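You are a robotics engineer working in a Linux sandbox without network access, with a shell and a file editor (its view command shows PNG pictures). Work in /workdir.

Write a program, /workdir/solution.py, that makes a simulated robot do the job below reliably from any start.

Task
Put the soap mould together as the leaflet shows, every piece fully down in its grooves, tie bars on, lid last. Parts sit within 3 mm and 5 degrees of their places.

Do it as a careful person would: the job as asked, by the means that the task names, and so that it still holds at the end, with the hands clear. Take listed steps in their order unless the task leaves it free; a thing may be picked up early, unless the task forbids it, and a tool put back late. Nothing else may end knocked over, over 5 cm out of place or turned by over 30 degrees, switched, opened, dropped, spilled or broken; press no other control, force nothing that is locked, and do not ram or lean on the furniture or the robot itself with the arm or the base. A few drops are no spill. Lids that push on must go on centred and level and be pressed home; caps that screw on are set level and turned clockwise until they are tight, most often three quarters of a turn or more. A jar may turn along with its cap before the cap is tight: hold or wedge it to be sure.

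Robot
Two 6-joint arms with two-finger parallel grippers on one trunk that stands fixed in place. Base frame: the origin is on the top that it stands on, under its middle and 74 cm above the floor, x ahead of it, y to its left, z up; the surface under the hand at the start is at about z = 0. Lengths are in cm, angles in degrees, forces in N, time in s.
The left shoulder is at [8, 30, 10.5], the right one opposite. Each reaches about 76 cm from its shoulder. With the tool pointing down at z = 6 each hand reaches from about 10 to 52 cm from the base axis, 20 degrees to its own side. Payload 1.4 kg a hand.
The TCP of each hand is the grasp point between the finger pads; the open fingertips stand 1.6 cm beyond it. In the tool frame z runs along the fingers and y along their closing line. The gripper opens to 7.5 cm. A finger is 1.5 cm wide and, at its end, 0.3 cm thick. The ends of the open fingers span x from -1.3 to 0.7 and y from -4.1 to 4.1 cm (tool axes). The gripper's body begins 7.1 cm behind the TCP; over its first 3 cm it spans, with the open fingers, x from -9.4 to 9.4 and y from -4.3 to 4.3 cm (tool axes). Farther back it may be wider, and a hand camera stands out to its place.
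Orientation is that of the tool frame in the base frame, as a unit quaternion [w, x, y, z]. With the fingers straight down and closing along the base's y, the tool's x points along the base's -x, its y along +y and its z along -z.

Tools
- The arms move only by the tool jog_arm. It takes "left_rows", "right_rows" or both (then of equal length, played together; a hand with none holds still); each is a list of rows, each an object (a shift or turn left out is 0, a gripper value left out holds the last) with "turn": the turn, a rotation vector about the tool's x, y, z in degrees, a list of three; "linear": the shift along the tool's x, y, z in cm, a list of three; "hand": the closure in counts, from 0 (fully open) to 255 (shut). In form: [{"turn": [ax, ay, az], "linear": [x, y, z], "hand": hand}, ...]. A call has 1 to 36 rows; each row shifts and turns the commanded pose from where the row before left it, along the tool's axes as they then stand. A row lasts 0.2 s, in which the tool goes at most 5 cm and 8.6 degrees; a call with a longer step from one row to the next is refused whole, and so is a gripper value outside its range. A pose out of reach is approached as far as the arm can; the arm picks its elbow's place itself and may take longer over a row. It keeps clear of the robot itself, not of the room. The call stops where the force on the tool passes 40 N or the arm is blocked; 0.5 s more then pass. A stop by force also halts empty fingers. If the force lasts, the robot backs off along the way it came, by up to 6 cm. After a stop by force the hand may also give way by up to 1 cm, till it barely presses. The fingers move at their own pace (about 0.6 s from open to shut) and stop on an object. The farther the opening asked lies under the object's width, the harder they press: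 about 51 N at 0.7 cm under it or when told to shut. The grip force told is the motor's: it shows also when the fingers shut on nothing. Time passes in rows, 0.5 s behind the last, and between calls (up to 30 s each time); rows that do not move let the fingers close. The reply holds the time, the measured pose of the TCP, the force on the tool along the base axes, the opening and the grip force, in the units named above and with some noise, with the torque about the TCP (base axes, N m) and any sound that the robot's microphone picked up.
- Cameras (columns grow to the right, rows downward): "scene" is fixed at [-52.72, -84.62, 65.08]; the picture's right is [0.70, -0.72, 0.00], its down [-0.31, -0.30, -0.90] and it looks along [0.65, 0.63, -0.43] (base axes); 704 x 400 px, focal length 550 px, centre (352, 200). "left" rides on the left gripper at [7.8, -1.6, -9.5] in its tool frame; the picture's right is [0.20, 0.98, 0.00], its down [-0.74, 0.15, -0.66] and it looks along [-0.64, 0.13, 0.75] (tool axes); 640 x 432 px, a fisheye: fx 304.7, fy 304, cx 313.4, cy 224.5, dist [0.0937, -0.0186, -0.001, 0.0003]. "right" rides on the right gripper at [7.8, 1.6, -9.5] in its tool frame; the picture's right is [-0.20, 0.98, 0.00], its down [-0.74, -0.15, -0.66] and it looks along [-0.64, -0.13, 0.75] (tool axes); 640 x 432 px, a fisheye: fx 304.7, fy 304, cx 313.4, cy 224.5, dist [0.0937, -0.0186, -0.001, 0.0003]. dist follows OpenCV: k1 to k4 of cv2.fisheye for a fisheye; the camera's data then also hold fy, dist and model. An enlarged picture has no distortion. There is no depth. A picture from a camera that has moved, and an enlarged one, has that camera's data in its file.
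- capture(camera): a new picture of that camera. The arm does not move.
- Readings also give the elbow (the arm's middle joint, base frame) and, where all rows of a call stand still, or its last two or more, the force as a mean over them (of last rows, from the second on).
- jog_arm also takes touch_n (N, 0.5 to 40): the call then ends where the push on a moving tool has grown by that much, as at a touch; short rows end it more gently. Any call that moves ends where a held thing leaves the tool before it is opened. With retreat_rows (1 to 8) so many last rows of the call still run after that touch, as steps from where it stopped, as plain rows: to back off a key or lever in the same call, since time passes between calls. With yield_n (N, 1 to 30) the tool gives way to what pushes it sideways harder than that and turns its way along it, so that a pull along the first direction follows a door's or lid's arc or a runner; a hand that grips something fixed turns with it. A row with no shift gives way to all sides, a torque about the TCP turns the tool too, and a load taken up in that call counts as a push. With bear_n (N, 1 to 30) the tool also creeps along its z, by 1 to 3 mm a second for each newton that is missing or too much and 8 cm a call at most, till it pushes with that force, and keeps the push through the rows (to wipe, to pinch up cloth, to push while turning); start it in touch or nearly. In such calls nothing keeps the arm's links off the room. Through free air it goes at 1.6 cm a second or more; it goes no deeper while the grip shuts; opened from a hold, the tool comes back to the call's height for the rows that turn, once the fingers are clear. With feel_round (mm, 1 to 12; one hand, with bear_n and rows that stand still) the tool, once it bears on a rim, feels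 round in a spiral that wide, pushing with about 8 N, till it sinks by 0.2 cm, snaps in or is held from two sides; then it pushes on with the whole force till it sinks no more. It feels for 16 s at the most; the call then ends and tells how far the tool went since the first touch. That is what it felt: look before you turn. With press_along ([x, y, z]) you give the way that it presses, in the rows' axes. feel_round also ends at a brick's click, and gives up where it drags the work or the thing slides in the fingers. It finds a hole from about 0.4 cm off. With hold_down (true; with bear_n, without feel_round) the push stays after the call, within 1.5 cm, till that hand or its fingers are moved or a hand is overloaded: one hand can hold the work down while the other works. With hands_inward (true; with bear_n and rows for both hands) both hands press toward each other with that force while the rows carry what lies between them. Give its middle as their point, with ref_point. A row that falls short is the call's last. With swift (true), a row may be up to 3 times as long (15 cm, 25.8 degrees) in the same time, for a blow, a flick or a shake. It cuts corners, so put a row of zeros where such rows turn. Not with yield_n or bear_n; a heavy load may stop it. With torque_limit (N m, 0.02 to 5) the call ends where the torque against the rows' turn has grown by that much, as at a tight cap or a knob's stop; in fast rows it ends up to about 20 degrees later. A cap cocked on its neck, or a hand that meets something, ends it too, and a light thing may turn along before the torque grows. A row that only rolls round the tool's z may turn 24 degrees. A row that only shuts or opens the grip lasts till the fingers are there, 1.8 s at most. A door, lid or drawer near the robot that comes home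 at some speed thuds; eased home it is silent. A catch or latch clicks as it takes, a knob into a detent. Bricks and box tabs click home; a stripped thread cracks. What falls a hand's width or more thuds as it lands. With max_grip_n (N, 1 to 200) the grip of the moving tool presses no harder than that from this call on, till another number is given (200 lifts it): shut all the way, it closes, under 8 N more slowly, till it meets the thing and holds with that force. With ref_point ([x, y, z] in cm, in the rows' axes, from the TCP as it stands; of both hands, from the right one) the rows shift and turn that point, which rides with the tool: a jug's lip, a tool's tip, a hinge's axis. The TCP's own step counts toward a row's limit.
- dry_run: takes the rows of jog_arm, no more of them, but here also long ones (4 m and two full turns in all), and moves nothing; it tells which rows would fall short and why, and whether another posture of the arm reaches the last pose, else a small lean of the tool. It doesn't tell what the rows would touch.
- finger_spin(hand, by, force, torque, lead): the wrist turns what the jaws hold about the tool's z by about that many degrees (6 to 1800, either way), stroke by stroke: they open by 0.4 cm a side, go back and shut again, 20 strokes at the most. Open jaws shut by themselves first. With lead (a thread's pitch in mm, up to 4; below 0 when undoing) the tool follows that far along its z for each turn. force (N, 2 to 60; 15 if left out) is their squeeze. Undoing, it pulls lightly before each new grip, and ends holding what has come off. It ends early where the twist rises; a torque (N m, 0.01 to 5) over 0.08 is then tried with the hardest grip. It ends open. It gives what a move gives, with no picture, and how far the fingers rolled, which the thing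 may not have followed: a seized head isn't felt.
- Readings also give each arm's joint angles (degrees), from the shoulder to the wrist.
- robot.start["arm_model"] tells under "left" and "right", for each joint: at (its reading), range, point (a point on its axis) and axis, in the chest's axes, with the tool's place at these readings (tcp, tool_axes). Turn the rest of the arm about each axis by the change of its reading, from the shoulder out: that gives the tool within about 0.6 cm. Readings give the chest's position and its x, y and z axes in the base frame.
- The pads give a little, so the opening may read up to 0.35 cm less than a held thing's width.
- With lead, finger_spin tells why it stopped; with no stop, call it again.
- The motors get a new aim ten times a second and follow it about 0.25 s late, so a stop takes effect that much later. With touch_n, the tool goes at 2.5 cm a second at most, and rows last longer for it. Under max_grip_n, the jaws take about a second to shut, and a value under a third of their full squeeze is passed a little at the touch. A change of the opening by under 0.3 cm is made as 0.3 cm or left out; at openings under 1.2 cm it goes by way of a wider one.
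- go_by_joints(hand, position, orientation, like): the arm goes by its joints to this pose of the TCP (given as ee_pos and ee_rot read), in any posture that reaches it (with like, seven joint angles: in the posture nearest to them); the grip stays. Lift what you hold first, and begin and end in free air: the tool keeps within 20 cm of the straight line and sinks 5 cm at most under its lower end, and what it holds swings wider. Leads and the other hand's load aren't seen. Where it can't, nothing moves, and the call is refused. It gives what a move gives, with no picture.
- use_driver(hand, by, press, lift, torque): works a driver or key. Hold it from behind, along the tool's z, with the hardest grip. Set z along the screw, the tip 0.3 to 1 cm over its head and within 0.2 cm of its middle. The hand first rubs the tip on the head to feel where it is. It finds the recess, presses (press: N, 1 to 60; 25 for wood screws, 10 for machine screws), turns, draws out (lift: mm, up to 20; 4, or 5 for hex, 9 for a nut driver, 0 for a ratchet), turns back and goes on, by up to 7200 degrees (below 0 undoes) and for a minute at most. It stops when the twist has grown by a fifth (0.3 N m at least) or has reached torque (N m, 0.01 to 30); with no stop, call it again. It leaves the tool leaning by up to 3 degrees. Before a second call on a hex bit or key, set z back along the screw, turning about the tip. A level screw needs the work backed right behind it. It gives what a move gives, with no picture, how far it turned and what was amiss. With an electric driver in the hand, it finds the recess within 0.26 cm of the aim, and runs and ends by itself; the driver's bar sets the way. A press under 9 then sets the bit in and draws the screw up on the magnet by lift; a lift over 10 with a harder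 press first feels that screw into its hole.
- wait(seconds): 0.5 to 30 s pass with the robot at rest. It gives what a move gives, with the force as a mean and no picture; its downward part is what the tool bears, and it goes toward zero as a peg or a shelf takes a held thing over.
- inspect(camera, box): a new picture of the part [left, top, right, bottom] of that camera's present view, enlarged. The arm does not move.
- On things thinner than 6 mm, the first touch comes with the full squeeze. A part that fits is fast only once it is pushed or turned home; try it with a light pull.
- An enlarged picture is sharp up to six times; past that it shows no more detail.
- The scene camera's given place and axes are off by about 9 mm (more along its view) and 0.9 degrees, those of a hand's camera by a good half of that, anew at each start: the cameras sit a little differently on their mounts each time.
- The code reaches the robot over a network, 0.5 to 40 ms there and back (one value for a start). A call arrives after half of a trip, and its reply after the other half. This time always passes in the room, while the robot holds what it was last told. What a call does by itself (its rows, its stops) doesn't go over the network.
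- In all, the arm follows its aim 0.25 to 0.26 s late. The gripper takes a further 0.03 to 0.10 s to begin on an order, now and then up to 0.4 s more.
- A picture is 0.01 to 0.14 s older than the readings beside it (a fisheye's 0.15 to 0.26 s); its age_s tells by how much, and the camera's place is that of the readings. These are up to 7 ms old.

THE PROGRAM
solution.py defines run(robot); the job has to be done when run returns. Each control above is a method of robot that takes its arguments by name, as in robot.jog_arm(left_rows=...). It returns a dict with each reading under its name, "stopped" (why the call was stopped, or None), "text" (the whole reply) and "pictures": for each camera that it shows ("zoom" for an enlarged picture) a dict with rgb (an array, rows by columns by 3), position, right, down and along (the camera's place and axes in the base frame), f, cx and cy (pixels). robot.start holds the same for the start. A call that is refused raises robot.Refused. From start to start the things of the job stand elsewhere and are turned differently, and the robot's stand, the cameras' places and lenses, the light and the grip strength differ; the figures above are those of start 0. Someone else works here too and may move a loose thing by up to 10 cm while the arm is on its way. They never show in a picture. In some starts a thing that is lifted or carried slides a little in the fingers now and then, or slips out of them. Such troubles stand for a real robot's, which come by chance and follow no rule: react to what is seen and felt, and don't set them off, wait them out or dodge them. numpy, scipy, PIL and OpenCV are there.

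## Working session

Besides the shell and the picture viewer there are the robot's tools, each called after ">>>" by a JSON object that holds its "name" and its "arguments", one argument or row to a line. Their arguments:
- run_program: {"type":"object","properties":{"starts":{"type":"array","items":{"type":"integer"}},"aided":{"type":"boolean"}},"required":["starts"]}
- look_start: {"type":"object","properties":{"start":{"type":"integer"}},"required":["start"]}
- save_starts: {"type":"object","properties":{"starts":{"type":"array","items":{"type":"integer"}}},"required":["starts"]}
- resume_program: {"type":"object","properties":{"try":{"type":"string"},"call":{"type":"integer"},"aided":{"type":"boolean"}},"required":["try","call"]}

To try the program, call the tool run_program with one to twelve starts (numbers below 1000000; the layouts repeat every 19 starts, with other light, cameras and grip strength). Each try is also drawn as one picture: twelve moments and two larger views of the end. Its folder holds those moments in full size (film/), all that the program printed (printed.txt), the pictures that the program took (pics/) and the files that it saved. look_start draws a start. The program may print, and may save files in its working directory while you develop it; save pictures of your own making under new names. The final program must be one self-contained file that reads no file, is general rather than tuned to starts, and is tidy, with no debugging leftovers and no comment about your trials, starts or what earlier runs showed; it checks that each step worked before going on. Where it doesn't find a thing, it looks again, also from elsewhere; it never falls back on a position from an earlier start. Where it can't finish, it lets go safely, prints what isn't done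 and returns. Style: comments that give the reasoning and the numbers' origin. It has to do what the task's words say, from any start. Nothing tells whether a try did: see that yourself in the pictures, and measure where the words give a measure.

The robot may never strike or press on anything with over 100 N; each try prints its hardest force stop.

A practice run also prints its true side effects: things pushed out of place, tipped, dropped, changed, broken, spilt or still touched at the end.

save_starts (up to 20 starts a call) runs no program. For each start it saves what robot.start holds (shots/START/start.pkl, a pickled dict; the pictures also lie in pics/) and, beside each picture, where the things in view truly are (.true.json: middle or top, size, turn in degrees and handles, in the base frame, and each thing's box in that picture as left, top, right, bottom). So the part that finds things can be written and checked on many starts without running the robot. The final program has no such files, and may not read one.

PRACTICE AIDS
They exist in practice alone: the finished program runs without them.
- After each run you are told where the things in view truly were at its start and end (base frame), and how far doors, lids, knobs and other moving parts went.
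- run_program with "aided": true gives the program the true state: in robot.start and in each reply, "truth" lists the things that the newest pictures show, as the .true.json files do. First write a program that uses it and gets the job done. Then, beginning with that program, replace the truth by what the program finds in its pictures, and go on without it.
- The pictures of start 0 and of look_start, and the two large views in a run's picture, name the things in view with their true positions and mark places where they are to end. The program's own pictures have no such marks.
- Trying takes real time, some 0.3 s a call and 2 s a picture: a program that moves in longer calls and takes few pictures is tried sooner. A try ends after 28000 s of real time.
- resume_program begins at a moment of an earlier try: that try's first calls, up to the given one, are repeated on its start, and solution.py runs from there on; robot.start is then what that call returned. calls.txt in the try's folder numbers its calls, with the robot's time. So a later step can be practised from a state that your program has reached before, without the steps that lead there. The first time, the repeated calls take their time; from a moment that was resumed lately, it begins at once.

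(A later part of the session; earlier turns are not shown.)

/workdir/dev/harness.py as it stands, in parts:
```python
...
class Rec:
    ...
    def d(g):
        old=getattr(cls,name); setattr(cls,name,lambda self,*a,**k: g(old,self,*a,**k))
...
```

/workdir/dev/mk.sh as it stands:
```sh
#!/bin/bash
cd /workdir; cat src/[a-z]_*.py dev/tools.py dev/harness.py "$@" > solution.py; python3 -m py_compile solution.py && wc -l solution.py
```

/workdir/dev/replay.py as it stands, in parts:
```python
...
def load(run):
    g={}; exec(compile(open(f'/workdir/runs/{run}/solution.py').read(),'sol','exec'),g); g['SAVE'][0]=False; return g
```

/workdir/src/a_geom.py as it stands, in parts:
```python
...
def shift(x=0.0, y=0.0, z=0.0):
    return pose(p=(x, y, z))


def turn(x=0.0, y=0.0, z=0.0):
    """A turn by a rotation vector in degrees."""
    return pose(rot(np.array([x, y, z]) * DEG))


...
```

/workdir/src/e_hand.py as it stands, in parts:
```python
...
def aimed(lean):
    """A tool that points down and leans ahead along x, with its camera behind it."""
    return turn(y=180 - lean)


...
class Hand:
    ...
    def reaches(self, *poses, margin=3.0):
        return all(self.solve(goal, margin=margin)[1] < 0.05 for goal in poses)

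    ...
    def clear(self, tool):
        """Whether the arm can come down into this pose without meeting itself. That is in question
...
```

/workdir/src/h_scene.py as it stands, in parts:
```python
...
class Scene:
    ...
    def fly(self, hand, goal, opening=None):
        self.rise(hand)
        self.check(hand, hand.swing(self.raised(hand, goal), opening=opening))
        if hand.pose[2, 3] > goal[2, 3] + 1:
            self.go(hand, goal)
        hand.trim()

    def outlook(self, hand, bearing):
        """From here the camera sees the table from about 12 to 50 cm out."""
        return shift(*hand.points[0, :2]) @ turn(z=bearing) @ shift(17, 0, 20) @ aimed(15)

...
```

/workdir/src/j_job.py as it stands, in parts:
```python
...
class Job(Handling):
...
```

```bash
cd /workdir && awk '/===== lid/{f=1} f' runs/024_start8/note.txt | cut -c1-220 | head -110
```

```text
===== lid 554
  reached 8 [-0.03  0.16 -0.18 -0.18 -0.55  0.41] 0.19
     look 557 left 0.82 406 inn [-0.04 -0.03 -0.07 -0.07  0.03 -0.11] chi 3.9 
  reached 3.8 [-0.04  0.13 -0.23 -0.48  0.09  0.46] 0.23
     look 559 left 0.80 342 inn [-0.06 -0.04  0.   -0.03 -0.08 -0.06] chi 1.8 
  reached 0 [-0.04  0.19 -0.1  -0.04  0.18  0.47] 0.11
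     look 561 left 0.86 269 inn [-0.08 -0.03 -0.01 -0.02 -0.03 -0.05] chi 1.1 
  approach 561 lid True [-0.08  0.13 -0.09  0.27  0.3   0.55] grasp [0.   0.   3.45] 130
  grip 562 (0,) 2.88 53.0
     look 565 left 0.99 410 inn [ 0.01 -0.03 -0.05 -0.11  0.14 -0.08] chi 4.0 
     look 568 left 0.99 231 inn [ 0.04  0.05  0.08  0.07 -0.09  0.1 ] chi 2.9 
       hop 569 [1 1 1 1 1 1] [-0.02 -1.39  5.11 -5.22  0.87  0.13] miss [-0.08  0.74 -0.3  -0.05 -0.15 -0.13]
       hop 570 [1 0 0 0 0 1] [0.   0.   0.   0.   0.   0.18] miss [-0.06  0.05 -0.03  0.15  0.06 -0.18]
     look 571 left 0.94 274 inn [ 0.03 -0.01  0.05  0.02 -0.06  0.11] chi 2.3 
  571 look (0.03 0.02) far [0.1  0.03 1.62] near [0.11 0.05 1.88] roll 0.2 F [ 0.  -0.1 -1.6] tilt [-1.7  0.2] ERR [ 0.26  0.   -0.05] tilt 1/1
       hop 572 [1 1 1 1 0 0] [ 0.09 -0.71  0.07  0.12  0.    0.  ] miss [-0.08  0.64 -0.6   0.14  0.    0.04]
       hop 573 [1 1 1 1 0 0] [ 0.08 -0.62  0.57 -0.13  0.    0.  ] miss [-0.02 -0.08 -0.3   0.53  0.    0.05]
       hop 574 [1 1 1 1 0 0] [ 0.03  0.06  0.33 -0.57  0.    0.  ] miss [-0.03 -0.15  0.01  0.    0.05  0.  ]
     inhand [ 0.29  0.06 -0.05 -1.1   0.28 -0.35] w 2.88
     look 575 left 0.99 272 inn [ 0.05  0.06  0.06  0.07 -0.01  0.03] chi 2.5 
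  575 look (0.04 0.04) far [0.07 0.05 2.13] near [0.07 0.21 2.22] roll -0.6 F [ 1.1 -1.8  0. ] tilt [-1.7  0.8] ERR [ 0.44  0.14 -0.12] tilt 1/1
       hop 576 [1 0 0 0 0 1] [0.18 0.   0.   0.   0.   0.51] miss [ 0.03  0.    0.3  -0.45  0.26  0.02]
     look 577 left 0.98 323 inn [ 0.    0.   -0.    0.01  0.07  0.02] chi 3.7 
  577 look (0.06 0.04) far [0.12 0.13 1.93] near [0.12 0.07 2.01] roll -0.7 F [ 1.  -1.6 -1.1] tilt [-1.7  0.9] ERR [ 0.48  0.12 -0.13] tilt 1/1
       hop 578 [1 0 0 0 0 0] [0.21 0.   0.   0.   0.   0.  ] miss [-0.11  0.08 -0.14 -0.03  0.01  0.03]
       hop 579 [1 1 1 1 0 0] [ 0.12 -0.27  0.07  0.25  0.    0.  ] miss [-0.12  0.05 -0.08  0.01 -0.04  0.  ]
     look 580 left 0.99 235 inn [-0.01 -0.01 -0.01 -0.02 -0.04  0.01] chi 1.7 
  580 look (0.06 0.04) far [-0.05  0.03  2.13] near [-0.05  0.04  2.17] roll -0.7 F [ 1.  -0.8 -1.2] tilt [-1.7  0.6] ERR [ 0.49  0.15 -0.15] tilt 1/1
  581 move far [ 0.01 -0.    1.16] near [ 0.01 -0.15  0.92] roll -1.0 F [ 2.1 -2.2  1.4] tilt [-1.7  0.6]
     inhand [ 0.69  0.11 -0.27  2.09  3.82  0.26] w 2.88
     look 582 left 0.98 310 inn [ 0.03 -0.    0.01 -0.03  0.05 -0.03] chi 2.1 
  582 look (-0.00 -0.15) far [ 0.68  0.22 -0.04] near [ 0.73 -0.1   1.59] roll 1.1 F [ 2.1 -2.2  1.4] tilt [-1.7  0.7] ERR [ 1.35  0.12 -0.43] tilt 5/4
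  trial True depth 0.72
  583 move far [ 0.77 -0.16  1.41] near [ 0.79 -0.46  0.25] roll -1.2 F [ 2.5 -1.7  3.8] tilt [-1.7  0.7]
  584 move far [ 0.52 -0.13  1.5 ] near [ 0.53 -0.42  0.56] roll -1.1 F [ 0.3 -0.1 -2.9] tilt [-1.7  0.7]
  585 move far [ 0.31 -0.18  1.01] near [ 0.31 -0.45  0.56] roll -1.3 F [-1.2  1.   2.1] tilt [-1.7  0.7]
  586 move far [ 0.32 -0.18  1.06] near [ 0.32 -0.46  0.59] roll -1.3 F [ 0.4 -0.4 -3. ] tilt [-1.7  0.7]
  587 move far [ 0.38 -0.27  1.52] near [ 0.42 -0.63  0.1 ] roll -1.6 F [ 1.4 -0.5  5.4] tilt [-1.7  0.7]
  588 move far [ 0.14 -0.21  1.59] near [ 0.17 -0.63  0.4 ] roll -1.6 F [ 0.9 -0.2 -3.2] tilt [-1.7  0.7]
  grip 590 (5.88,) 5.86 0.1
     look 592 left 0.81 394 inn [ 0.03 -0.02 -0.03 -0.26  0.23  0.18] chi 3.0 
     look 594 left 0.84 408 inn [ 0.03 -0.02  0.03  0.11 -0.14  0.05] chi 5.9 
     look 596 left 0.98 255 inn [ 0.   -0.03  0.03  0.    0.02 -0.05] chi 1.0 ['lid']
  sits 596 False [-0.04 -0.19  1.05  0.63  7.81 -1.39] ERR [1.69 0.1  0.03] tilt 4/8
  reached 8 [-0.05  0.09 -0.05  0.01 -0.07 -0.1 ] 0.05
     look 599 left 0.98 386 inn [ 0.    0.04 -0.03  0.12  0.13  0.03] chi 4.2 
  reached 3.8 [-0.08  0.04  0.13  0.14  0.88 -0.5 ] -0.10
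     look 601 left 0.87 398 inn [-0.   -0.04  0.   -0.01 -0.28  0.04] chi 3.1 
  reached 0 [-0.05 -0.1   0.1   0.04 -0.09  0.04] -0.07
     look 603 left 0.79 357 inn [-0.06  0.   -0.    0.04 -0.27 -0.12] chi 4.2 
       hop 604 [1 0 0 0 0 0] [-0.65  0.    0.    0.    0.    0.  ] miss [ 0.58  0.    0.01 -0.06  0.06 -0.09]
       hop 605 [1 0 0 0 0 0] [-0.52  0.    0.    0.    0.    0.  ] miss [ 0.04  0.01  0.    0.01 -0.14 -0.21]
  approach 605 lid True [ 0.17 -0.08 -0.07 -0.3  -0.12 -0.03] grasp [0.   0.   3.45] 130
  grip 606 (0,) 0.0 40.0
  grip 608 (1.5,) 1.5 0.2
FIND 609 lid
     look 610 left 0.88 329 inn [ 0.03  0.01 -0.03 -0.11  0.07  0.1 ] chi 1.7 ['side', 'side', 'end board', 'divider', 'divider', 'divider', 'divider']
  discover 610 lid False
     look 612 left 0.96 279 inn [-0.01  0.   -0.05  0.07  0.05  0.04] chi 1.3 ['base', 'side', 'side', 'end board', 'divider', 'divider', 'divider', 'divider']
  discover 612 lid False
     look 614 left 0.84 777 inn [ 0.01 -0.04  0.02 -0.04  0.12  0.03] chi 2.5 ['side', 'end board', 'end board', 'divider', 'divider', 'divider', 'divider', 'divider']
  discover 614 lid False
     look 616 left 0.84 308 inn [-0.04 -0.03 -0.06  0.01  0.1   0.03] chi 2.4 ['base', 'side', 'side', 'end board', 'end board', 'divider', 'divider']
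  discover 616 lid True [30.    5.86  3.33] -36 [-0.06  0.    1.  ]
Traceback (most recent call last):
  File "solution.py", line 2043, in f
    try: return step()
                ~~~~^^
  File "solution.py", line 1888, in fit_lid
    self.fit(self.left, self.lid, partial(self.take, self.left, self.lid, seize), 3.0, seat, LID_SIZE[0] / 2, seat_lid)
    ~~~~~~~~^^^^^^^^^^^^^^^^^^^^^^^^^^^^^^^^^^^^^^^^^^^^^^^^^^^^^^^^^^^^^^^^^^^^^^^^^^^^^^^^^^^^^^^^^^^^^^^^^^^^^^^^^^^
  File "solution.py", line 1816, in fit
    take()
    ~~~~^^
  File "solution.py", line 1530, in take
    if part.known and seize():
                      ~~~~~^^
  File "solution.py", line 1886, in seize
    raise Trouble('the lid lies where the hand cannot take it')
<run_path>.Trouble: the lid lies where the hand cannot take it

  placed [('t', 0.12, 0.0, -0.0, 0.24, 0.16, -0.11)]
  grip 618 (7.5,) 7.46 0.1
  grip 621 (7.5,) 7.49 0.0
```

```bash
cd /workdir && cat dev/mm.py | head -20; rm -f pics/m.png; python3 dev/mm.py 3 0.6 024_start8:557 024_start8:565 024_start8:571 024_start8:580 024_start8:582 024_start8:592
```

```text
import sys,cv2,numpy as np,glob
cols=int(sys.argv[1]); sc=float(sys.argv[2]); ims=[]
for a in sys.argv[3:]:
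    run,n=a.split(':'); raw=n.endswith('r'); n=int(n.rstrip('r'))
    if raw:
        sys.path.insert(0,'/workdir/dev'); from replay import Replay
        R=Replay(run); im=list(R.reply(n)['pictures'].values())[0]['rgb'][...,::-1]; im=cv2.resize(np.ascontiguousarray(im),None,fx=1.48,fy=1.48)
    else: im=cv2.imread(f'/workdir/runs/{run}/o{n:03d}.jpg')
    im=cv2.resize(im,None,fx=sc,fy=sc,interpolation=cv2.INTER_AREA); cv2.putText(im,a,(5,20),0,.6,(255,255,0),2); ims.append(im)
h=max(i.shape[0] for i in ims); w=max(i.shape[1] for i in ims); L=[]
for i in ims:
    c=np.zeros((h,w,3),np.uint8); c[:i.shape[0],:i.shape[1]]=i; L.append(c)
while len(L)%cols: L.append(np.zeros((h,w,3),np.uint8))
cv2.imwrite('/workdir/pics/m.png',np.vstack([np.hstack(L[r:r+cols]) for r in range(0,len(L),cols)]))
```

View /workdir/pics/m.png

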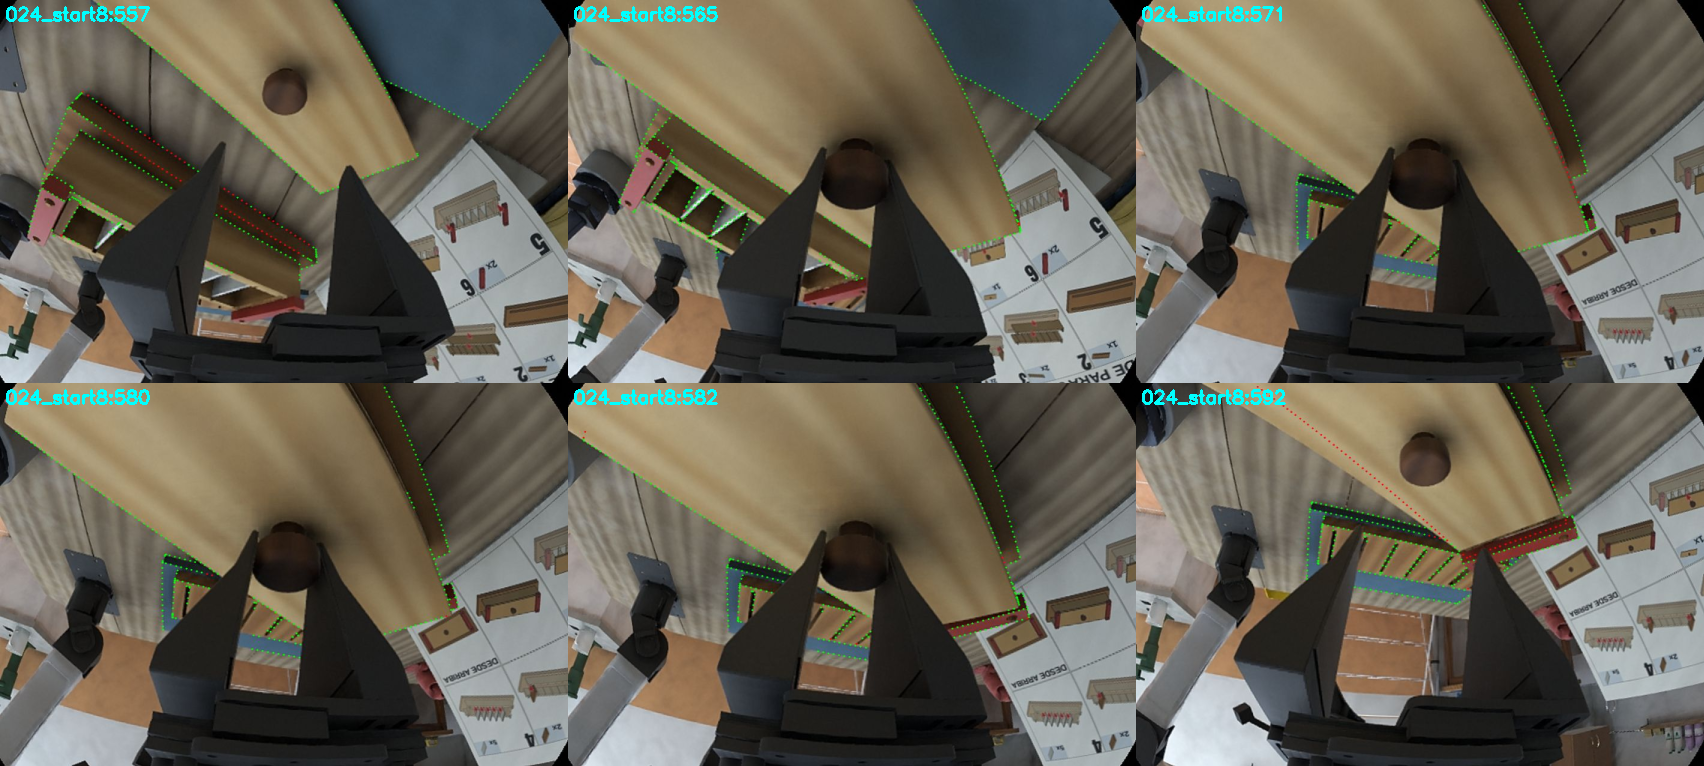

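```bash
cd /workdir && cat > /tmp/a.py <<'E'
import pickle,sys,collections,re
L=pickle.load(open('/workdir/runs/024_start7/log.pkl','rb'))
c=collections.Counter(n for n,_,_ in L); print(c)
t=collections.Counter(re.sub(r'[-\d.]+','#',r['text'])[:260] for n,a,r in L if n=='dry_run')
for k,v in t.most_common(8): print(v,k)
D=[(i,r['text']) for i,(n,a,r) in enumerate(L) if n=='dry_run']
print(D[0]); print(D[5]); print(D[100])
E
python3 /tmp/a.py; awk '/===== tie/{f++} f>=1' runs/024_start7/note.txt | grep -E "=====|FIND|approach|discover|reached|grip" | cut -c1-200 | head -50; python3 - <<'E'
import pickle
s=pickle.load(open('/workdir/runs/024_start7/log.pkl','rb'))[0][2]
print(s['arm_model']['right'])
E
```

```text
Counter({'dry_run': 733, 'jog_arm': 320, 'capture': 134, 'inspect': 13, 'start': 1})
699 right hand would fall short: row # (row #: the arm would meet the robot's body; short by # cm and # degrees; no clear posture reaches the last pose from here; it does with the tool turned by [#, #, #] degrees about the base axes)
29 right hand would fall short: row # (row #: the arm would meet the robot's body; short by # cm and # degrees; no clear posture reaches the last pose from here)
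3 every row is in reach
2 right hand would fall short: row #, # (row #: the arm would meet the robot's body; short by # cm and # degrees; no clear posture reaches the last pose from here)
(405, "right hand would fall short: row 5 (row 5: the arm would meet the robot's body; short by 6.3 cm and 0.0 degrees; no clear posture reaches the last pose from here; it does with the tool turned by [11.0, 9.0, 3.0] degrees about the base axes)")
(410, "right hand would fall short: row 5 (row 5: the arm would meet the robot's body; short by 7.2 cm and 0.0 degrees; no clear posture reaches the last pose from here; it does with the tool turned by [3.0, 30.0, 0.0] degrees about the base axes)")
(540, "right hand would fall short: row 5 (row 5: the arm would meet the robot's body; short by 9.3 cm and 0.0 degrees; no clear posture reaches the last pose from here; it does with the tool turned by [21.0, 20.0, 6.0] degrees about the base axes)")
===== tie bar 401
  discover 404 tie bar True [ 38.26 -34.56   1.37] 37 [-0.  0.  1.]
  discover 404 tie bar True [ 22.73 -37.08   1.39] -6 [ 0. -0.  1.]
  reached 8 [ 0.01 -0.19 -0.3   0.29 -0.41  0.21] 0.28
  reached 3.8 [-0.24  0.04 -0.08 -0.08 -0.57 -0.42] 0.16
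  reached 0 [ 0.05  0.14  0.02 -0.24 -0.29 -0.12] -0.03
  approach 460 tie bar True [ 0.07  0.08  0.09 -0.23  0.36  0.07] grasp [0.  0.  2.1] 180
  grip 461 (0,) 2.12 56.7
  grip 483 (4.09,) 4.09 0.0
===== tie bar 485
FIND 851 nudge
  reached 8 [ 0.01 -0.02 -0.04 -0.1  -0.01 -0.12] 0.03
  reached 3.8 [ 0.02 -0.01 -0.05 -0.01  0.1  -0.13] 0.04
  reached 0 [ 0.06  0.02 -0.02  0.38 -0.31 -0.2 ] -0.00
  approach 860 tie bar True [ 0.02  0.03 -0.04  0.1  -0.08 -0.17] grasp [-0.25  0.25  3.84] -152
  grip 865 (1.5,) 1.5 0.1
FIND 866 tie bar
  discover 867 tie bar True [ 22.61 -37.     1.4 ] -6 [0. 0. 1.]
FIND 1057 nudge
  reached 8 [ 0.01  0.07 -0.05 -0.23  0.18 -0.  ] 0.05
  reached 3.8 [ 0.08 -0.04 -0.01  0.2   0.11 -0.46] -0.02
  reached 0 [-0.03 -0.04 -0.13  0.52 -0.09 -0.12] 0.13
  approach 1066 tie bar True [-0.04 -0.11 -0.08  0.45  0.03  0.1 ] grasp [-0.25  0.25  3.84] -152
  grip 1071 (1.5,) 1.5 0.0
FIND 1072 tie bar
  discover 1073 tie bar True [ 22.58 -37.01   1.42] -6 [0. 0. 1.]
{'at': [0.45, 26.29, 0.0, 73.46, 81.98, 89.57, 0.4], 'range': [[-148.0, 173.0], [-88.0, 118.0], [0.0, 0.0], [2.0, 175.0], [-88.0, 88.0], [2.0, 178.0], [-118.0, 118.0]], 'point': [[6.0, -30.0, -4.09], [8.0, -29.98, 0.0], [8.0, -29.98, 0.0], [19.69, -29.89, 23.67], [44.85, -29.7, 25.44], [48.58, -29.67, 17.92], [44.52, -29.67, 14.51]], 'axis': [[0.0, 0.0, 1.0], [-0.0078, 1.0, 0.0], [0.0, 0.0, 0.0], [-0.0078, 1.0, 0.0], [-0.0078, 1.0, 0.0], [-0.9995, -0.0078, 0.0302], [-0.0302, 0.0072, -0.9995]], 'slides': [False, False, False, False, False, False, False], 'tcp': [39.73, -29.58, 1.55], 'tool_axes': [[-0.9995, -0.0008, 0.0302], [-0.0006, 1.0, 0.0072], [-0.0302, 0.0072, -0.9995]]}
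```

```bash
cd /workdir && cat dev/sl.py; python3 dev/sl.py 024_start7 858 867 right 'tie bar'; for s in 0 18; do echo == $s; awk '/===== tie/{f++} f>=1' runs/024_start$s/note.txt | grep -E "=====|FIND|approach|discover|grip" | cut -c1-200 | head -40; done
```

```text
import pickle,sys,numpy as np
run=sys.argv[1]; lo,hi=int(sys.argv[2]),int(sys.argv[3]); side=sys.argv[4]; name=sys.argv[5]
L=pickle.load(open(f'/workdir/runs/{run}/log.pkl','rb'))
for i in range(lo,hi+1):
    n,a,r=L[i]
    rows=a.get(side+'_rows',[])
    print(i,n,len(rows),r.get('clock'),r.get(side+'_ee_pos'),r.get(side+'_width'),r.get(side+'_finger_force'),r.get('stopped'),[ (o['centre'],o['yaw'],o['tilt']) for o in r.get('truth',[]) if o['name']==name] if n=='capture' else '', [l for l in r.get('text','').split('\n') if 'sound' in l or 'heard' in l])
858 capture 0 None None None None None [([21.1, -36.7, 2.2], 82.0, 0), ([15.4, 13.6, 9.4], 146.0, 0)] []
859 jog_arm 5 594.6 [21.04, -36.38, 5.09] 0.0 40.5 None  []
860 capture 0 None None None None None [([21.1, -36.7, 2.2], 82.0, 0), ([15.4, 13.6, 9.4], 146.0, 0)] []
861 jog_arm 10 597.5 [21.24, -36.66, 4.52] 0.0 40.5 None  []
862 jog_arm 2 598.5 [21.24, -36.46, 4.58] 0.0 41.6 None  []
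863 jog_arm 6 600.2 [21.26, -36.21, 12.95] 0.0 40.5 None  []
864 jog_arm 2 601.2 [21.31, -36.04, 12.9] 0.0 41.1 None  []
865 jog_arm 6 603.1 [21.33, -35.99, 12.91] 1.5 0.1 None  []
866 jog_arm 4 604.5 [21.58, -35.64, 18.2] 1.5 0.0 None  []
867 capture 0 None None None None None [([21.1, -36.7, 2.2], 82.0, 0), ([15.4, 13.6, 9.4], 146.0, 0)] []
== 0
===== tie bar 399
  discover 402 tie bar True [ 22.74 -30.93   1.44] -6 [0. 0. 1.]
  discover 402 tie bar False
  approach 411 tie bar True [ 0.17 -0.05 -0.1   0.06 -0.37  0.1 ] grasp [1.5 0.  2.5] 180
  grip 412 (0,) 2.08 50.8
  grip 432 (4.08,) 4.08 0.0
===== tie bar 434
  discover 436 tie bar False
FIND 436 tie bar
  discover 438 tie bar True [ 15.52 -37.66   0.08] -33 [ 0. -0.  1.]
FIND 479 nudge
  approach 488 tie bar False [-0.75  0.04 -8.09 -0.32  0.32  0.46] grasp [-0.05 -0.44  3.75] 129
  grip 490 (1.5,) 1.5 0.0
FIND 491 tie bar
  discover 492 tie bar False
  discover 494 tie bar False
  discover 496 tie bar True [ 16.34 -37.85   1.6 ] -31 [ 0.02 -0.01  1.  ]
FIND 670 nudge
  approach 681 tie bar True [-0.07 -0.02 -0.16  0.01 -0.06 -0.09] grasp [-0.29 -0.1   3.85] 129
  grip 686 (1.5,) 1.5 0.1
FIND 687 tie bar
  discover 688 tie bar False
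  discover 690 tie bar False
  discover 692 tie bar True [ 16.53 -37.95   1.57] -31 [ 0. -0.  1.]
  approach 777 tie bar True [ 0.14 -0.03 -0.04  0.59 -0.33  0.04] grasp [1.5  0.44 2.44] -176
  grip 778 (0,) 2.18 50.7
  grip 814 (4.08,) 4.08 0.1
===== clearing the right hand 816
===== lid 817
  approach 824 lid True [-0.13  0.04 -0.05  0.89  0.02  0.31] grasp [0.   0.   3.45] 130
  grip 825 (0,) 2.89 50.6
  grip 848 (5.890000000000001,) 5.89 0.1
===== clearing the left hand 850
== 18
===== tie bar 389
  discover 392 tie bar True [ 49.48 -43.99   1.32] 61 [-0.  0.  1.]
  discover 392 tie bar True [ 19.97 -46.71   0.01] -58 [0.   0.01 1.  ]
  approach 400 tie bar True [-0.19  0.04 -0.11 -0.61 -0.15  0.1 ] grasp [3.   0.22 2.48] -1
  grip 401 (0,) 2.1 56.9
  grip 421 (4.1,) 4.09 0.1
===== tie bar 423
  approach 434 tie bar False [-0.26  0.11  0.01 -0.01 -0.06 -0.18] grasp [3.  0.  2.5] 180
FIND 434 tie bar
  discover 435 tie bar False
  discover 438 tie bar True [ 19.06 -45.08   0.05] -56 [0. 0. 1.]
FIND 453 nudge
  approach 458 tie bar False [-2.81 -0.17 -7.62 -0.1  -0.29 -0.16] grasp [-0.33  0.09  3.84] -128
  grip 460 (1.5,) 1.5 0.1
FIND 461 tie bar
  discover 462 tie bar False
  discover 464 tie bar True [ 19.04 -45.1    0.02] -56 [ 0. -0.  1.]
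FIND 478 nudge
  approach 483 tie bar False [-2.83 -0.18 -7.44  0.01  0.14 -0.02] grasp [-0.33  0.09  3.84] -128
  grip 485 (1.5,) 1.5 0.0
FIND 486 tie bar
  discover 487 tie bar True [ 19.58 -45.1    1.03] -56 [0.12 0.21 0.97]
  approach 507 tie bar False [-1.24  0.55 -2.13  0.57  0.2   0.06] grasp [1.5 0.  2.1] 180
FIND 507 tie bar
  discover 508 tie bar False
  discover 512 tie bar True [ 19.06 -45.08   0.01] -56 [0. 0. 1.]
  approach 522 tie bar False [-1.08  0.02 -3.8  -0.16  0.78 -0.62] grasp [-3.   0.   2.5] 180
FIND 522 tie bar
  discover 523 tie bar True [ 19.08 -45.46  -0.11] -58 [0.01 0.01 1.  ]
FIND 529 nudge
  approach 542 tie bar True [-0.02 -0.03  0.16  0.14 -0.85 -0.39] grasp [-0.24  0.15  3.84] 144
  grip 547 (1.5,) 1.5 0.1
FIND 548 tie bar
  discover 549 tie bar False
  discover 551 tie bar True [ 20.01 -45.39   1.12] -88 [0. 1. 0.]
  approach 559 tie bar True [-0.08  0.08 -0.03 -0.03  0.55  0.29] grasp [3.   1.7  0.75] -160
  grip 560 (0,) 1.44 56.6
FIND 563 put_back
  grip 570 (2.5999999999999996,) 2.59 0.0
FIND 572 tie bar
```

```bash
cd /workdir && python3 - <<'E'
import pickle,numpy as np
L=pickle.load(open('/workdir/runs/024_start7/log.pkl','rb'))
for i in (859,861,862):
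    n,a,r=L[i]; print(i,np.sum([x.get('linear',[0,0,0]) for x in a['right_rows']],0),r['text'][:900].replace('\n',' | '))
L=pickle.load(open('/workdir/runs/024_start18/log.pkl','rb'))
for i in (392,433,438,464,487,512,523,551,573):
    for j in (i,i+1,i-1):
        n,a,r=L[j]
        if n=='capture': print(j,[(o['centre'],o['yaw'],o['tilt']) for o in r['truth'] if o['name']=='tie bar']); break
E
rm -f pics/m.png; python3 dev/mm.py 3 0.6 024_start18:392r 024_start18:438r 024_start18:464r 024_start0:438r 024_start0:496r 024_start7:860
```

```text
859 [ 1.41567337 -0.00630686  3.45900215] clock: 594.6 | left_ee_pos: [22.63, 35.54, 20.46] | left_ee_rot: [0.144, -0.145, 0.978, 0.037] | left_wrist_force: [0.9, 0.3, 0.8] | left_torque: [0.02, 0.04, -0.03] | left_width: 7.45 | left_finger_force: 0.1 | left_joint angles: [-16.7, -23.3, 0.0, 103.8, 82.6, 91.7, -0.1] | left_elbow: [-2.1, 27.6, 34.68] | right_ee_pos: [21.04, -36.38, 5.09] | right_ee_rot: [0.169, -0.187, 0.967, 0.037] | right_wrist_force: [-0.1, 1.1, 0.6] | right_torque: [0.0, 0.08, -0.02] | right_width: 0.0 | right_finger_force: 40.5 | right_joint angles: [-27.3, -29.8, 0.0, 142.6, 54.3, 74.8, -47.5] | right_elbow: [-3.89, -24.91, 33.4] | right joints allow a turn about the tool's z of: [10.0, -70.0] | chest position: [0.0, -0.0, 10.52] | chest axes: [[1.0, 0.0, 0.0], [0.0, 1.0, 0.0], [0.0, 0.0, 1.0]]
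861 [-1.08529907 -2.65965007  1.54415417] clock: 597.5 | left_ee_pos: [22.63, 35.54, 20.46] | left_ee_rot: [0.144, -0.145, 0.978, 0.037] | left_wrist_force: [-0.3, 0.3, 0.6] | left_torque: [-0.04, -0.01, -0.01] | left_width: 7.45 | left_finger_force: 0.0 | left_joint angles: [-16.7, -23.3, 0.0, 103.8, 82.6, 91.7, -0.1] | left_elbow: [-2.1, 27.6, 34.68] | right_ee_pos: [21.24, -36.66, 4.52] | right_ee_rot: [0.134, -0.167, 0.974, 0.076] | right_wrist_force: [-4.2, 2.5, 13.2] | right_torque: [0.06, 0.17, 0.01] | right_width: 0.0 | right_finger_force: 40.5 | right_joint angles: [-29.1, -21.8, 0.0, 139.5, 55.7, 73.5, -47.6] | right_elbow: [-0.79, -26.2, 35.02] | right joints allow a turn about the tool's z of: [190.0, -70.0] | chest position: [0.0, -0.0, 10.52] | chest axes: [[1.0, 0.0, 0.0001], [0.0, 1.0, -0.0002], [-0.0001, 0.0002, 1.0]]
862 [ 1.17206998  2.34525287 -1.03757036] clock: 598.5 | left_ee_pos: [22.63, 35.54, 20.46] | left_ee_rot: [0.144, -0.145, 0.978, 0.037] | left_wrist_force: [0.2, -0.5, -0.5] | left_torque: [0.0, -0.01, 0.02] | left_width: 7.45 | left_finger_force: 0.0 | left_joint angles: [-16.7, -23.3, 0.0, 103.8, 82.6, 91.7, -0.1] | left_elbow: [-2.1, 27.6, 34.68] | right_ee_pos: [21.24, -36.46, 4.58] | right_ee_rot: [0.132, -0.166, 0.974, 0.079] | right_wrist_force: [-0.4, -0.3, 2.3] | right_torque: [0.03, 0.02, 0.0] | right_width: 0.0 | right_finger_force: 41.6 | right_joint angles: [-28.7, -21.7, 0.0, 139.3, 56.1, 73.5, -47.1] | right_elbow: [-0.81, -26.3, 35.0] | right joints allow a turn about the tool's z of: [20.0, -70.0] | chest position: [0.0, -0.0, 10.52] | chest axes: [[1.0, 0.0, 0.0], [0.0, 1.0, 0.0], [0.0, 0.0, 1.0]]
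392 [([18.2, -45.4, 2.0], -146.0, 16), ([48.3, -45.5, 2.2], 149.0, 0)]
434 [([18.2, -45.4, 2.0], -146.0, 16), ([15.9, 11.9, 9.4], -36.0, 0)]
438 [([18.2, -45.4, 2.0], -146.0, 16), ([15.9, 11.9, 9.4], -36.0, 0)]
464 [([18.2, -45.4, 2.0], -146.0, 16), ([15.9, 11.9, 9.4], -36.0, 0)]
487 [([18.2, -45.4, 2.0], -146.0, 16), ([15.9, 11.9, 9.4], -36.0, 0)]
512 [([18.2, -45.4, 2.0], -146.0, 16), ([15.9, 11.9, 9.4], -36.0, 0)]
523 [([18.2, -45.4, 2.0], -146.0, 16), ([15.9, 11.9, 9.4], -36.0, 0)]
551 [([18.3, -45.9, 1.1], -171.0, 90), ([15.9, 11.9, 9.4], -36.0, 0)]
573 [([36.5, -32.2, 3.8], 89.0, 180), ([15.9, 11.9, 9.4], -36.0, 0)]
```

View /workdir/pics/m.png

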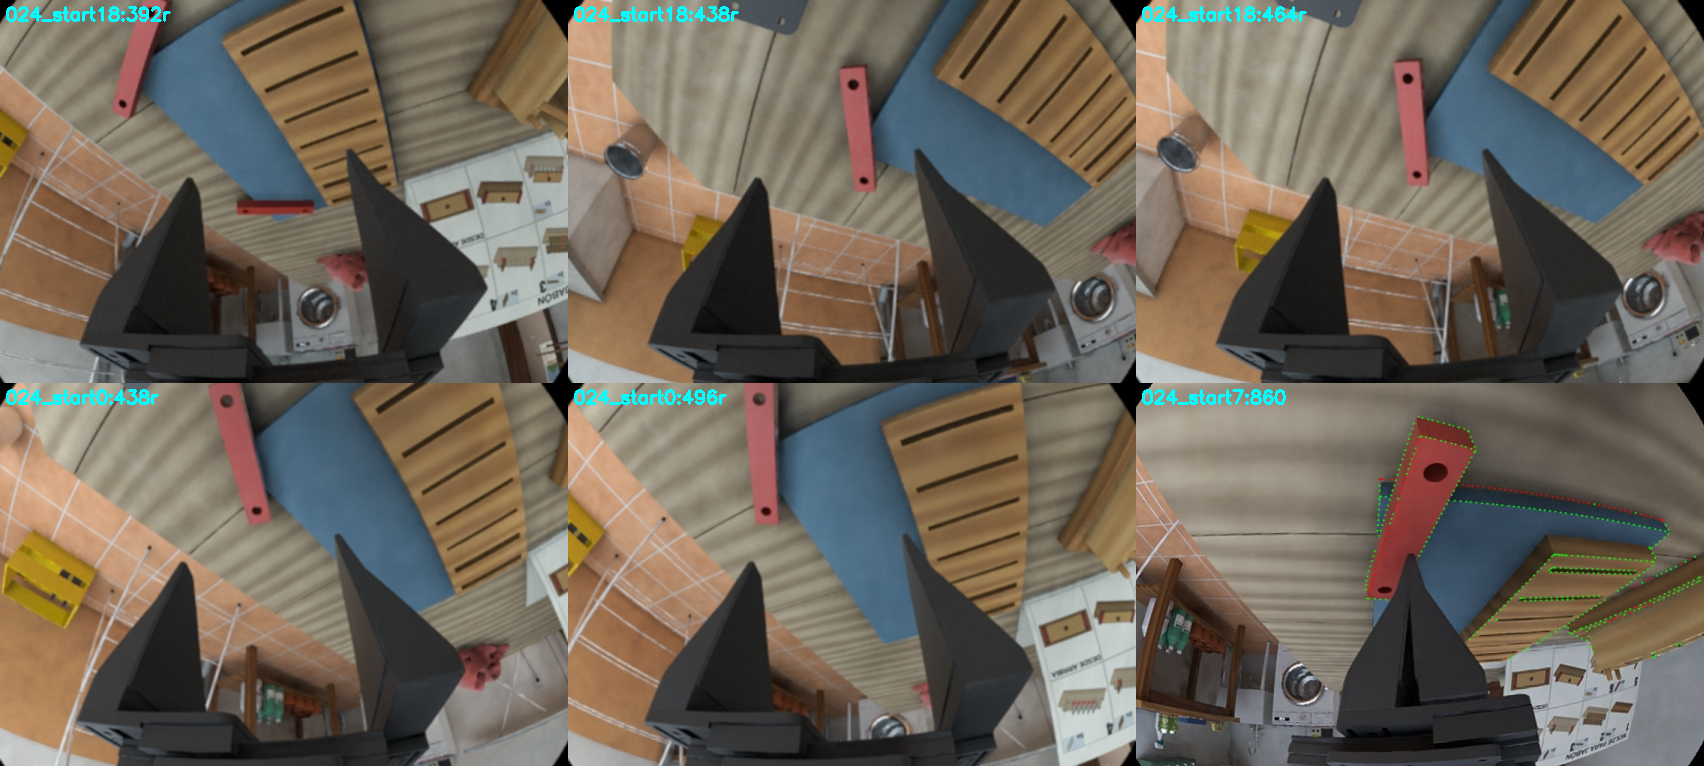

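```bash
cd /workdir && ls dev; grep -l resume dev/* 2>/dev/null; cat dev/replay.py; cat dev/ed.py; head -5 runs/024_start8/calls.txt; ls runs/024_start8 | head -20; df -h . | tail -1; du -sh runs
```

```text
back.py
base0.py
calib.pkl
calib.py
calib2.py
cam.py
col.py
col2.py
d.json
dims.py
dims2.py
drag.py
e.py
e1.py
e2.py
e3.py
e4.py
e5.py
ed.py
es.py
es2.py
fing.py
gather.py
harness.py
hc.py
held.py
held2.py
ih.py
j1.py
j2.py
j3.py
jl.py
kin.py
lag.py
lay.py
lib.py
mk.sh
mm.py
mo.py
moves.py
notes.py
nv.py
pins.py
planes.py
rch.py
reach.py
reach2.py
rect.py
replay.py
sc.py
sl.py
snap.py
st.py
stub.py
t1.py
t2.py
t3.py
t4.py
td.py
td2.py
td3.py
tf.py
tf2.py
tf3.py
tools.py
tr.py
v1.py
views.py
watch.py
x1.py
x2.py
x3.py
x4.py
x5.py
x6.py
x7.py
z1.py
import pickle,cv2,glob,os,numpy as np
class Done(BaseException): pass
class Replay:
    Refused=RuntimeError
    def __init__(s,run,upto=10**9):
        s.dir=f'/workdir/runs/{run}'; s.L=pickle.load(open(s.dir+'/log.pkl','rb')); s.start=s.L[0][2]; s.n=0; s.upto=upto; s.truth=s.start.get('truth')
        s.files={}
        for f in sorted(glob.glob(s.dir+'/pics/*.png'),key=lambda f:int(os.path.basename(f).split('_')[0]))[3:]: s.files.setdefault(f[:-4].split('_')[-1],[]).append(f)
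        s.at={}; cnt={}
        for i,(n,a,r) in enumerate(s.L[1:],1):
            for c in r.get('pictures',{}): k=cnt.get(c,0); cnt[c]=k+1; s.at[i,c]=s.files[c][k] if k<len(s.files.get(c,[])) else None
    def reply(s,i):
        n,a,r=s.L[i]; r=dict(r)
        if r.get('pictures'): r['pictures']={c:dict(p,rgb=cv2.imread(s.at[i,c])[...,::-1].copy()) for c,p in r['pictures'].items()}
        return r
    def __getattr__(s,name):
        def f(**k):
            s.n+=1
            if s.n>=len(s.L) or s.n>s.upto: raise Done()
            assert s.L[s.n][0]==name,(s.n,name,s.L[s.n][0])
            r=s.reply(s.n)
            if 'truth' in r and name=='capture': s.truth=r['truth']
            return r
        return f
def load(run):
    g={}; exec(compile(open(f'/workdir/runs/{run}/solution.py').read(),'sol','exec'),g); g['SAVE'][0]=False; return g
def sub(f,a,b,cnt=1):
    s=open(f).read(); assert a in s,(f,a); open(f,'w').write(s.replace(a,b,cnt))
def between(f,a,b,new):
    s=open(f).read(); i=s.index(a); j=s.index(b,i) if b else len(s); open(f,'w').write(s[:i]+new+s[j:])
1 1.2 s jog_arm
2 3.7 s jog_arm
3 3.8 s capture
4 7.8 s jog_arm
5 7.8 s capture
calls.txt
film
film.png
log.pkl
note.txt
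o003.jpg
o005.jpg
o008.jpg
o010.jpg
o013.jpg
o015.jpg
o018.jpg
o023.jpg
o027.jpg
o031.jpg
o035.jpg
o040.jpg
o045.jpg
o047.jpg
o049.jpg
/dev/vda        252G  5.2G   76G   7% /
3.7G	runs
```

```bash
cd /workdir && cat > dev/x8.py <<'E'
def _run(robot):
    job=Job(robot); h=job.right
    job.fly(h,job.outlook(h,-30))
    foot=shift(*h.points[0,:2])
    for z in (3.3,):
      for psi in (0,35,-35,70,-70):
        print('z',z,'psi',psi)
        for lean in (20,8,-4,-16,-28):
            s=''
            for r in (12,14,16,18,20,22,24):
                T=foot@turn(z=-30)@shift(r,0,z)@turn(z=psi)@aimed(lean)
                if not h.reaches(T): s+=' ---'; continue
                top=max([k for k in (0,2,4,6,8,10) if h.reaches(shift(z=k)@T)])
                s+=' %s%2d'%('Y' if h.clear(T) else 'n',top)
            print('%4d'%lean,s)
E
dev/mk.sh dev/x8.py
```

```text
2073 solution.py
```

>>> {"name": "run_program", "arguments": {
  "starts": [0],
  "aided": true
}}

```text
start 0: the program ran to its end; ended at 10 s after 177 calls; force stops 0; side effects: none; picture: runs/025_start0/film.png
truly, at the start (base frame, cm): soap mould base middle [33.1, 6.2, 1.3], turned 141.0 degrees; grooved side middle [34.9, 52.3, 6.0], turned 1.0 degrees; grooved side middle [35.0, 46.8, 6.0], turned -179.0 degrees; mould lid middle [35.2, 36.5, 3.4], turned 1.0 degrees; end board middle [50.5, -21.5, 4.4], turned 0.0 degrees; end board middle [45.9, -21.5, 4.4], turned 0.0 degrees; divider middle [41.3, -21.5, 4.2], turned 0.0 degrees; divider middle [36.7, -21.5, 4.2], turned 0.0 degrees; divider middle [32.1, -21.5, 4.2], turned 0.0 degrees; divider middle [27.5, -21.5, 4.2], turned 0.0 degrees; divider middle [22.9, -21.5, 4.2], turned 0.0 degrees; tie bar middle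 [19.4, -37.0, 2.2], turned -121.0 degrees; tie bar middle [25.5, -29.8, 2.2], turned -95.0 degrees; soap mould dividers board middle [36.5, -26.5, 1.5], turned -90.0 degrees; soap mould sides board middle [35.1, 42.3, 1.5], turned -89.0 degrees; leaflet middle [64.5, 7.0, 13.3], turned -90.0 degrees
truly, at the end (base frame, cm): soap mould base middle [33.1, 6.2, 1.3], turned 141.0 degrees; grooved side middle [34.9, 52.3, 6.0], turned 1.0 degrees; grooved side middle [35.0, 46.8, 6.0], turned -179.0 degrees; mould lid middle [35.2, 36.5, 3.4], turned 1.0 degrees; end board middle [50.5, -21.5, 4.4], turned 0.0 degrees; end board middle [45.9, -21.5, 4.4], turned 0.0 degrees; divider middle [41.3, -21.5, 4.2], turned 0.0 degrees; divider middle [36.7, -21.5, 4.2], turned 0.0 degrees; divider middle [32.1, -21.5, 4.2], turned 0.0 degrees; divider middle [27.5, -21.5, 4.2], turned 0.0 degrees; divider middle [22.9, -21.5, 4.2], turned 0.0 degrees; tie bar middle [19.4, -37.0, 2.2], turned -121.0 degrees; tie bar middle [25.5, -29.8, 2.2], turned -95.0 degrees; soap mould sides board middle [35.1, 42.3, 1.5], turned -89.0 degrees; soap mould dividers board middle [36.5, -26.5, 1.5], turned -90.0 degrees; leaflet middle [64.5, 7.0, 13.3], turned -90.0 degrees
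z 3.3 psi 0
  20  n10 n10 n10 n10 n10 Y10 Y10
   8  n10 n10 n10 n10 Y10 Y10 Y10
  -4  n10 n10 Y10 Y10 Y10 Y10 Y10
 -16  n 8 Y 8 Y 8 Y 8 Y 8 Y 6 Y 6
 -28  Y 6 Y 4 Y 4 Y 4 Y 4 Y 2 Y 2
z 3.3 psi 35
  20  n10 n10 n10 Y10 Y10 Y10 Y10
   8  n10 n10 Y10 Y10 Y10 Y10 Y10
  -4  n10 n10 Y10 Y10 Y10 Y10 Y10
 -16  n 8 Y 8 Y 8 Y 8 Y 8 Y 8 Y 8
 -28  Y 6 Y 6 Y 6 Y 6 Y 4 Y 4 Y 4
z 3.3 psi -35
  20  Y10 Y10 Y10 Y10 Y10 Y10 Y10
   8  Y10 Y10 Y10 Y10 Y10 Y10 Y10
  -4  Y10 Y10 Y10 Y10 Y10 Y10 Y10
 -16  Y 8 Y 8 Y 8 Y 8 Y 8 Y 8 Y 8
 -28  Y 6 Y 6 Y 6 Y 6 Y 4 Y 4 Y 4
z 3.3 psi 70
  20  n 8 n10 Y10 Y10 Y10 Y10 Y10
   8  n10 Y10 Y10 Y10 Y10 Y10 Y10
  -4  n 8 Y10 Y10 Y10 Y10 Y10 Y10
 -16  n 8 Y 8 Y10 Y10 Y10 Y10 Y10
 -28  Y 6 Y 8 Y 8 Y 8 Y 8 Y 8 Y 8
z 3.3 psi -70
  20  n 8 n10 Y10 Y10 Y10 Y10 Y10
   8  n10 Y10 Y10 Y10 Y10 Y10 Y10
  -4  n 8 Y10 Y10 Y10 Y10 Y10 Y10
 -16  n 8 Y 8 Y10 Y10 Y10 Y10 Y10
 -28  Y 6 Y 8 Y 8 Y 8 Y 8 Y 8 Y 8
```

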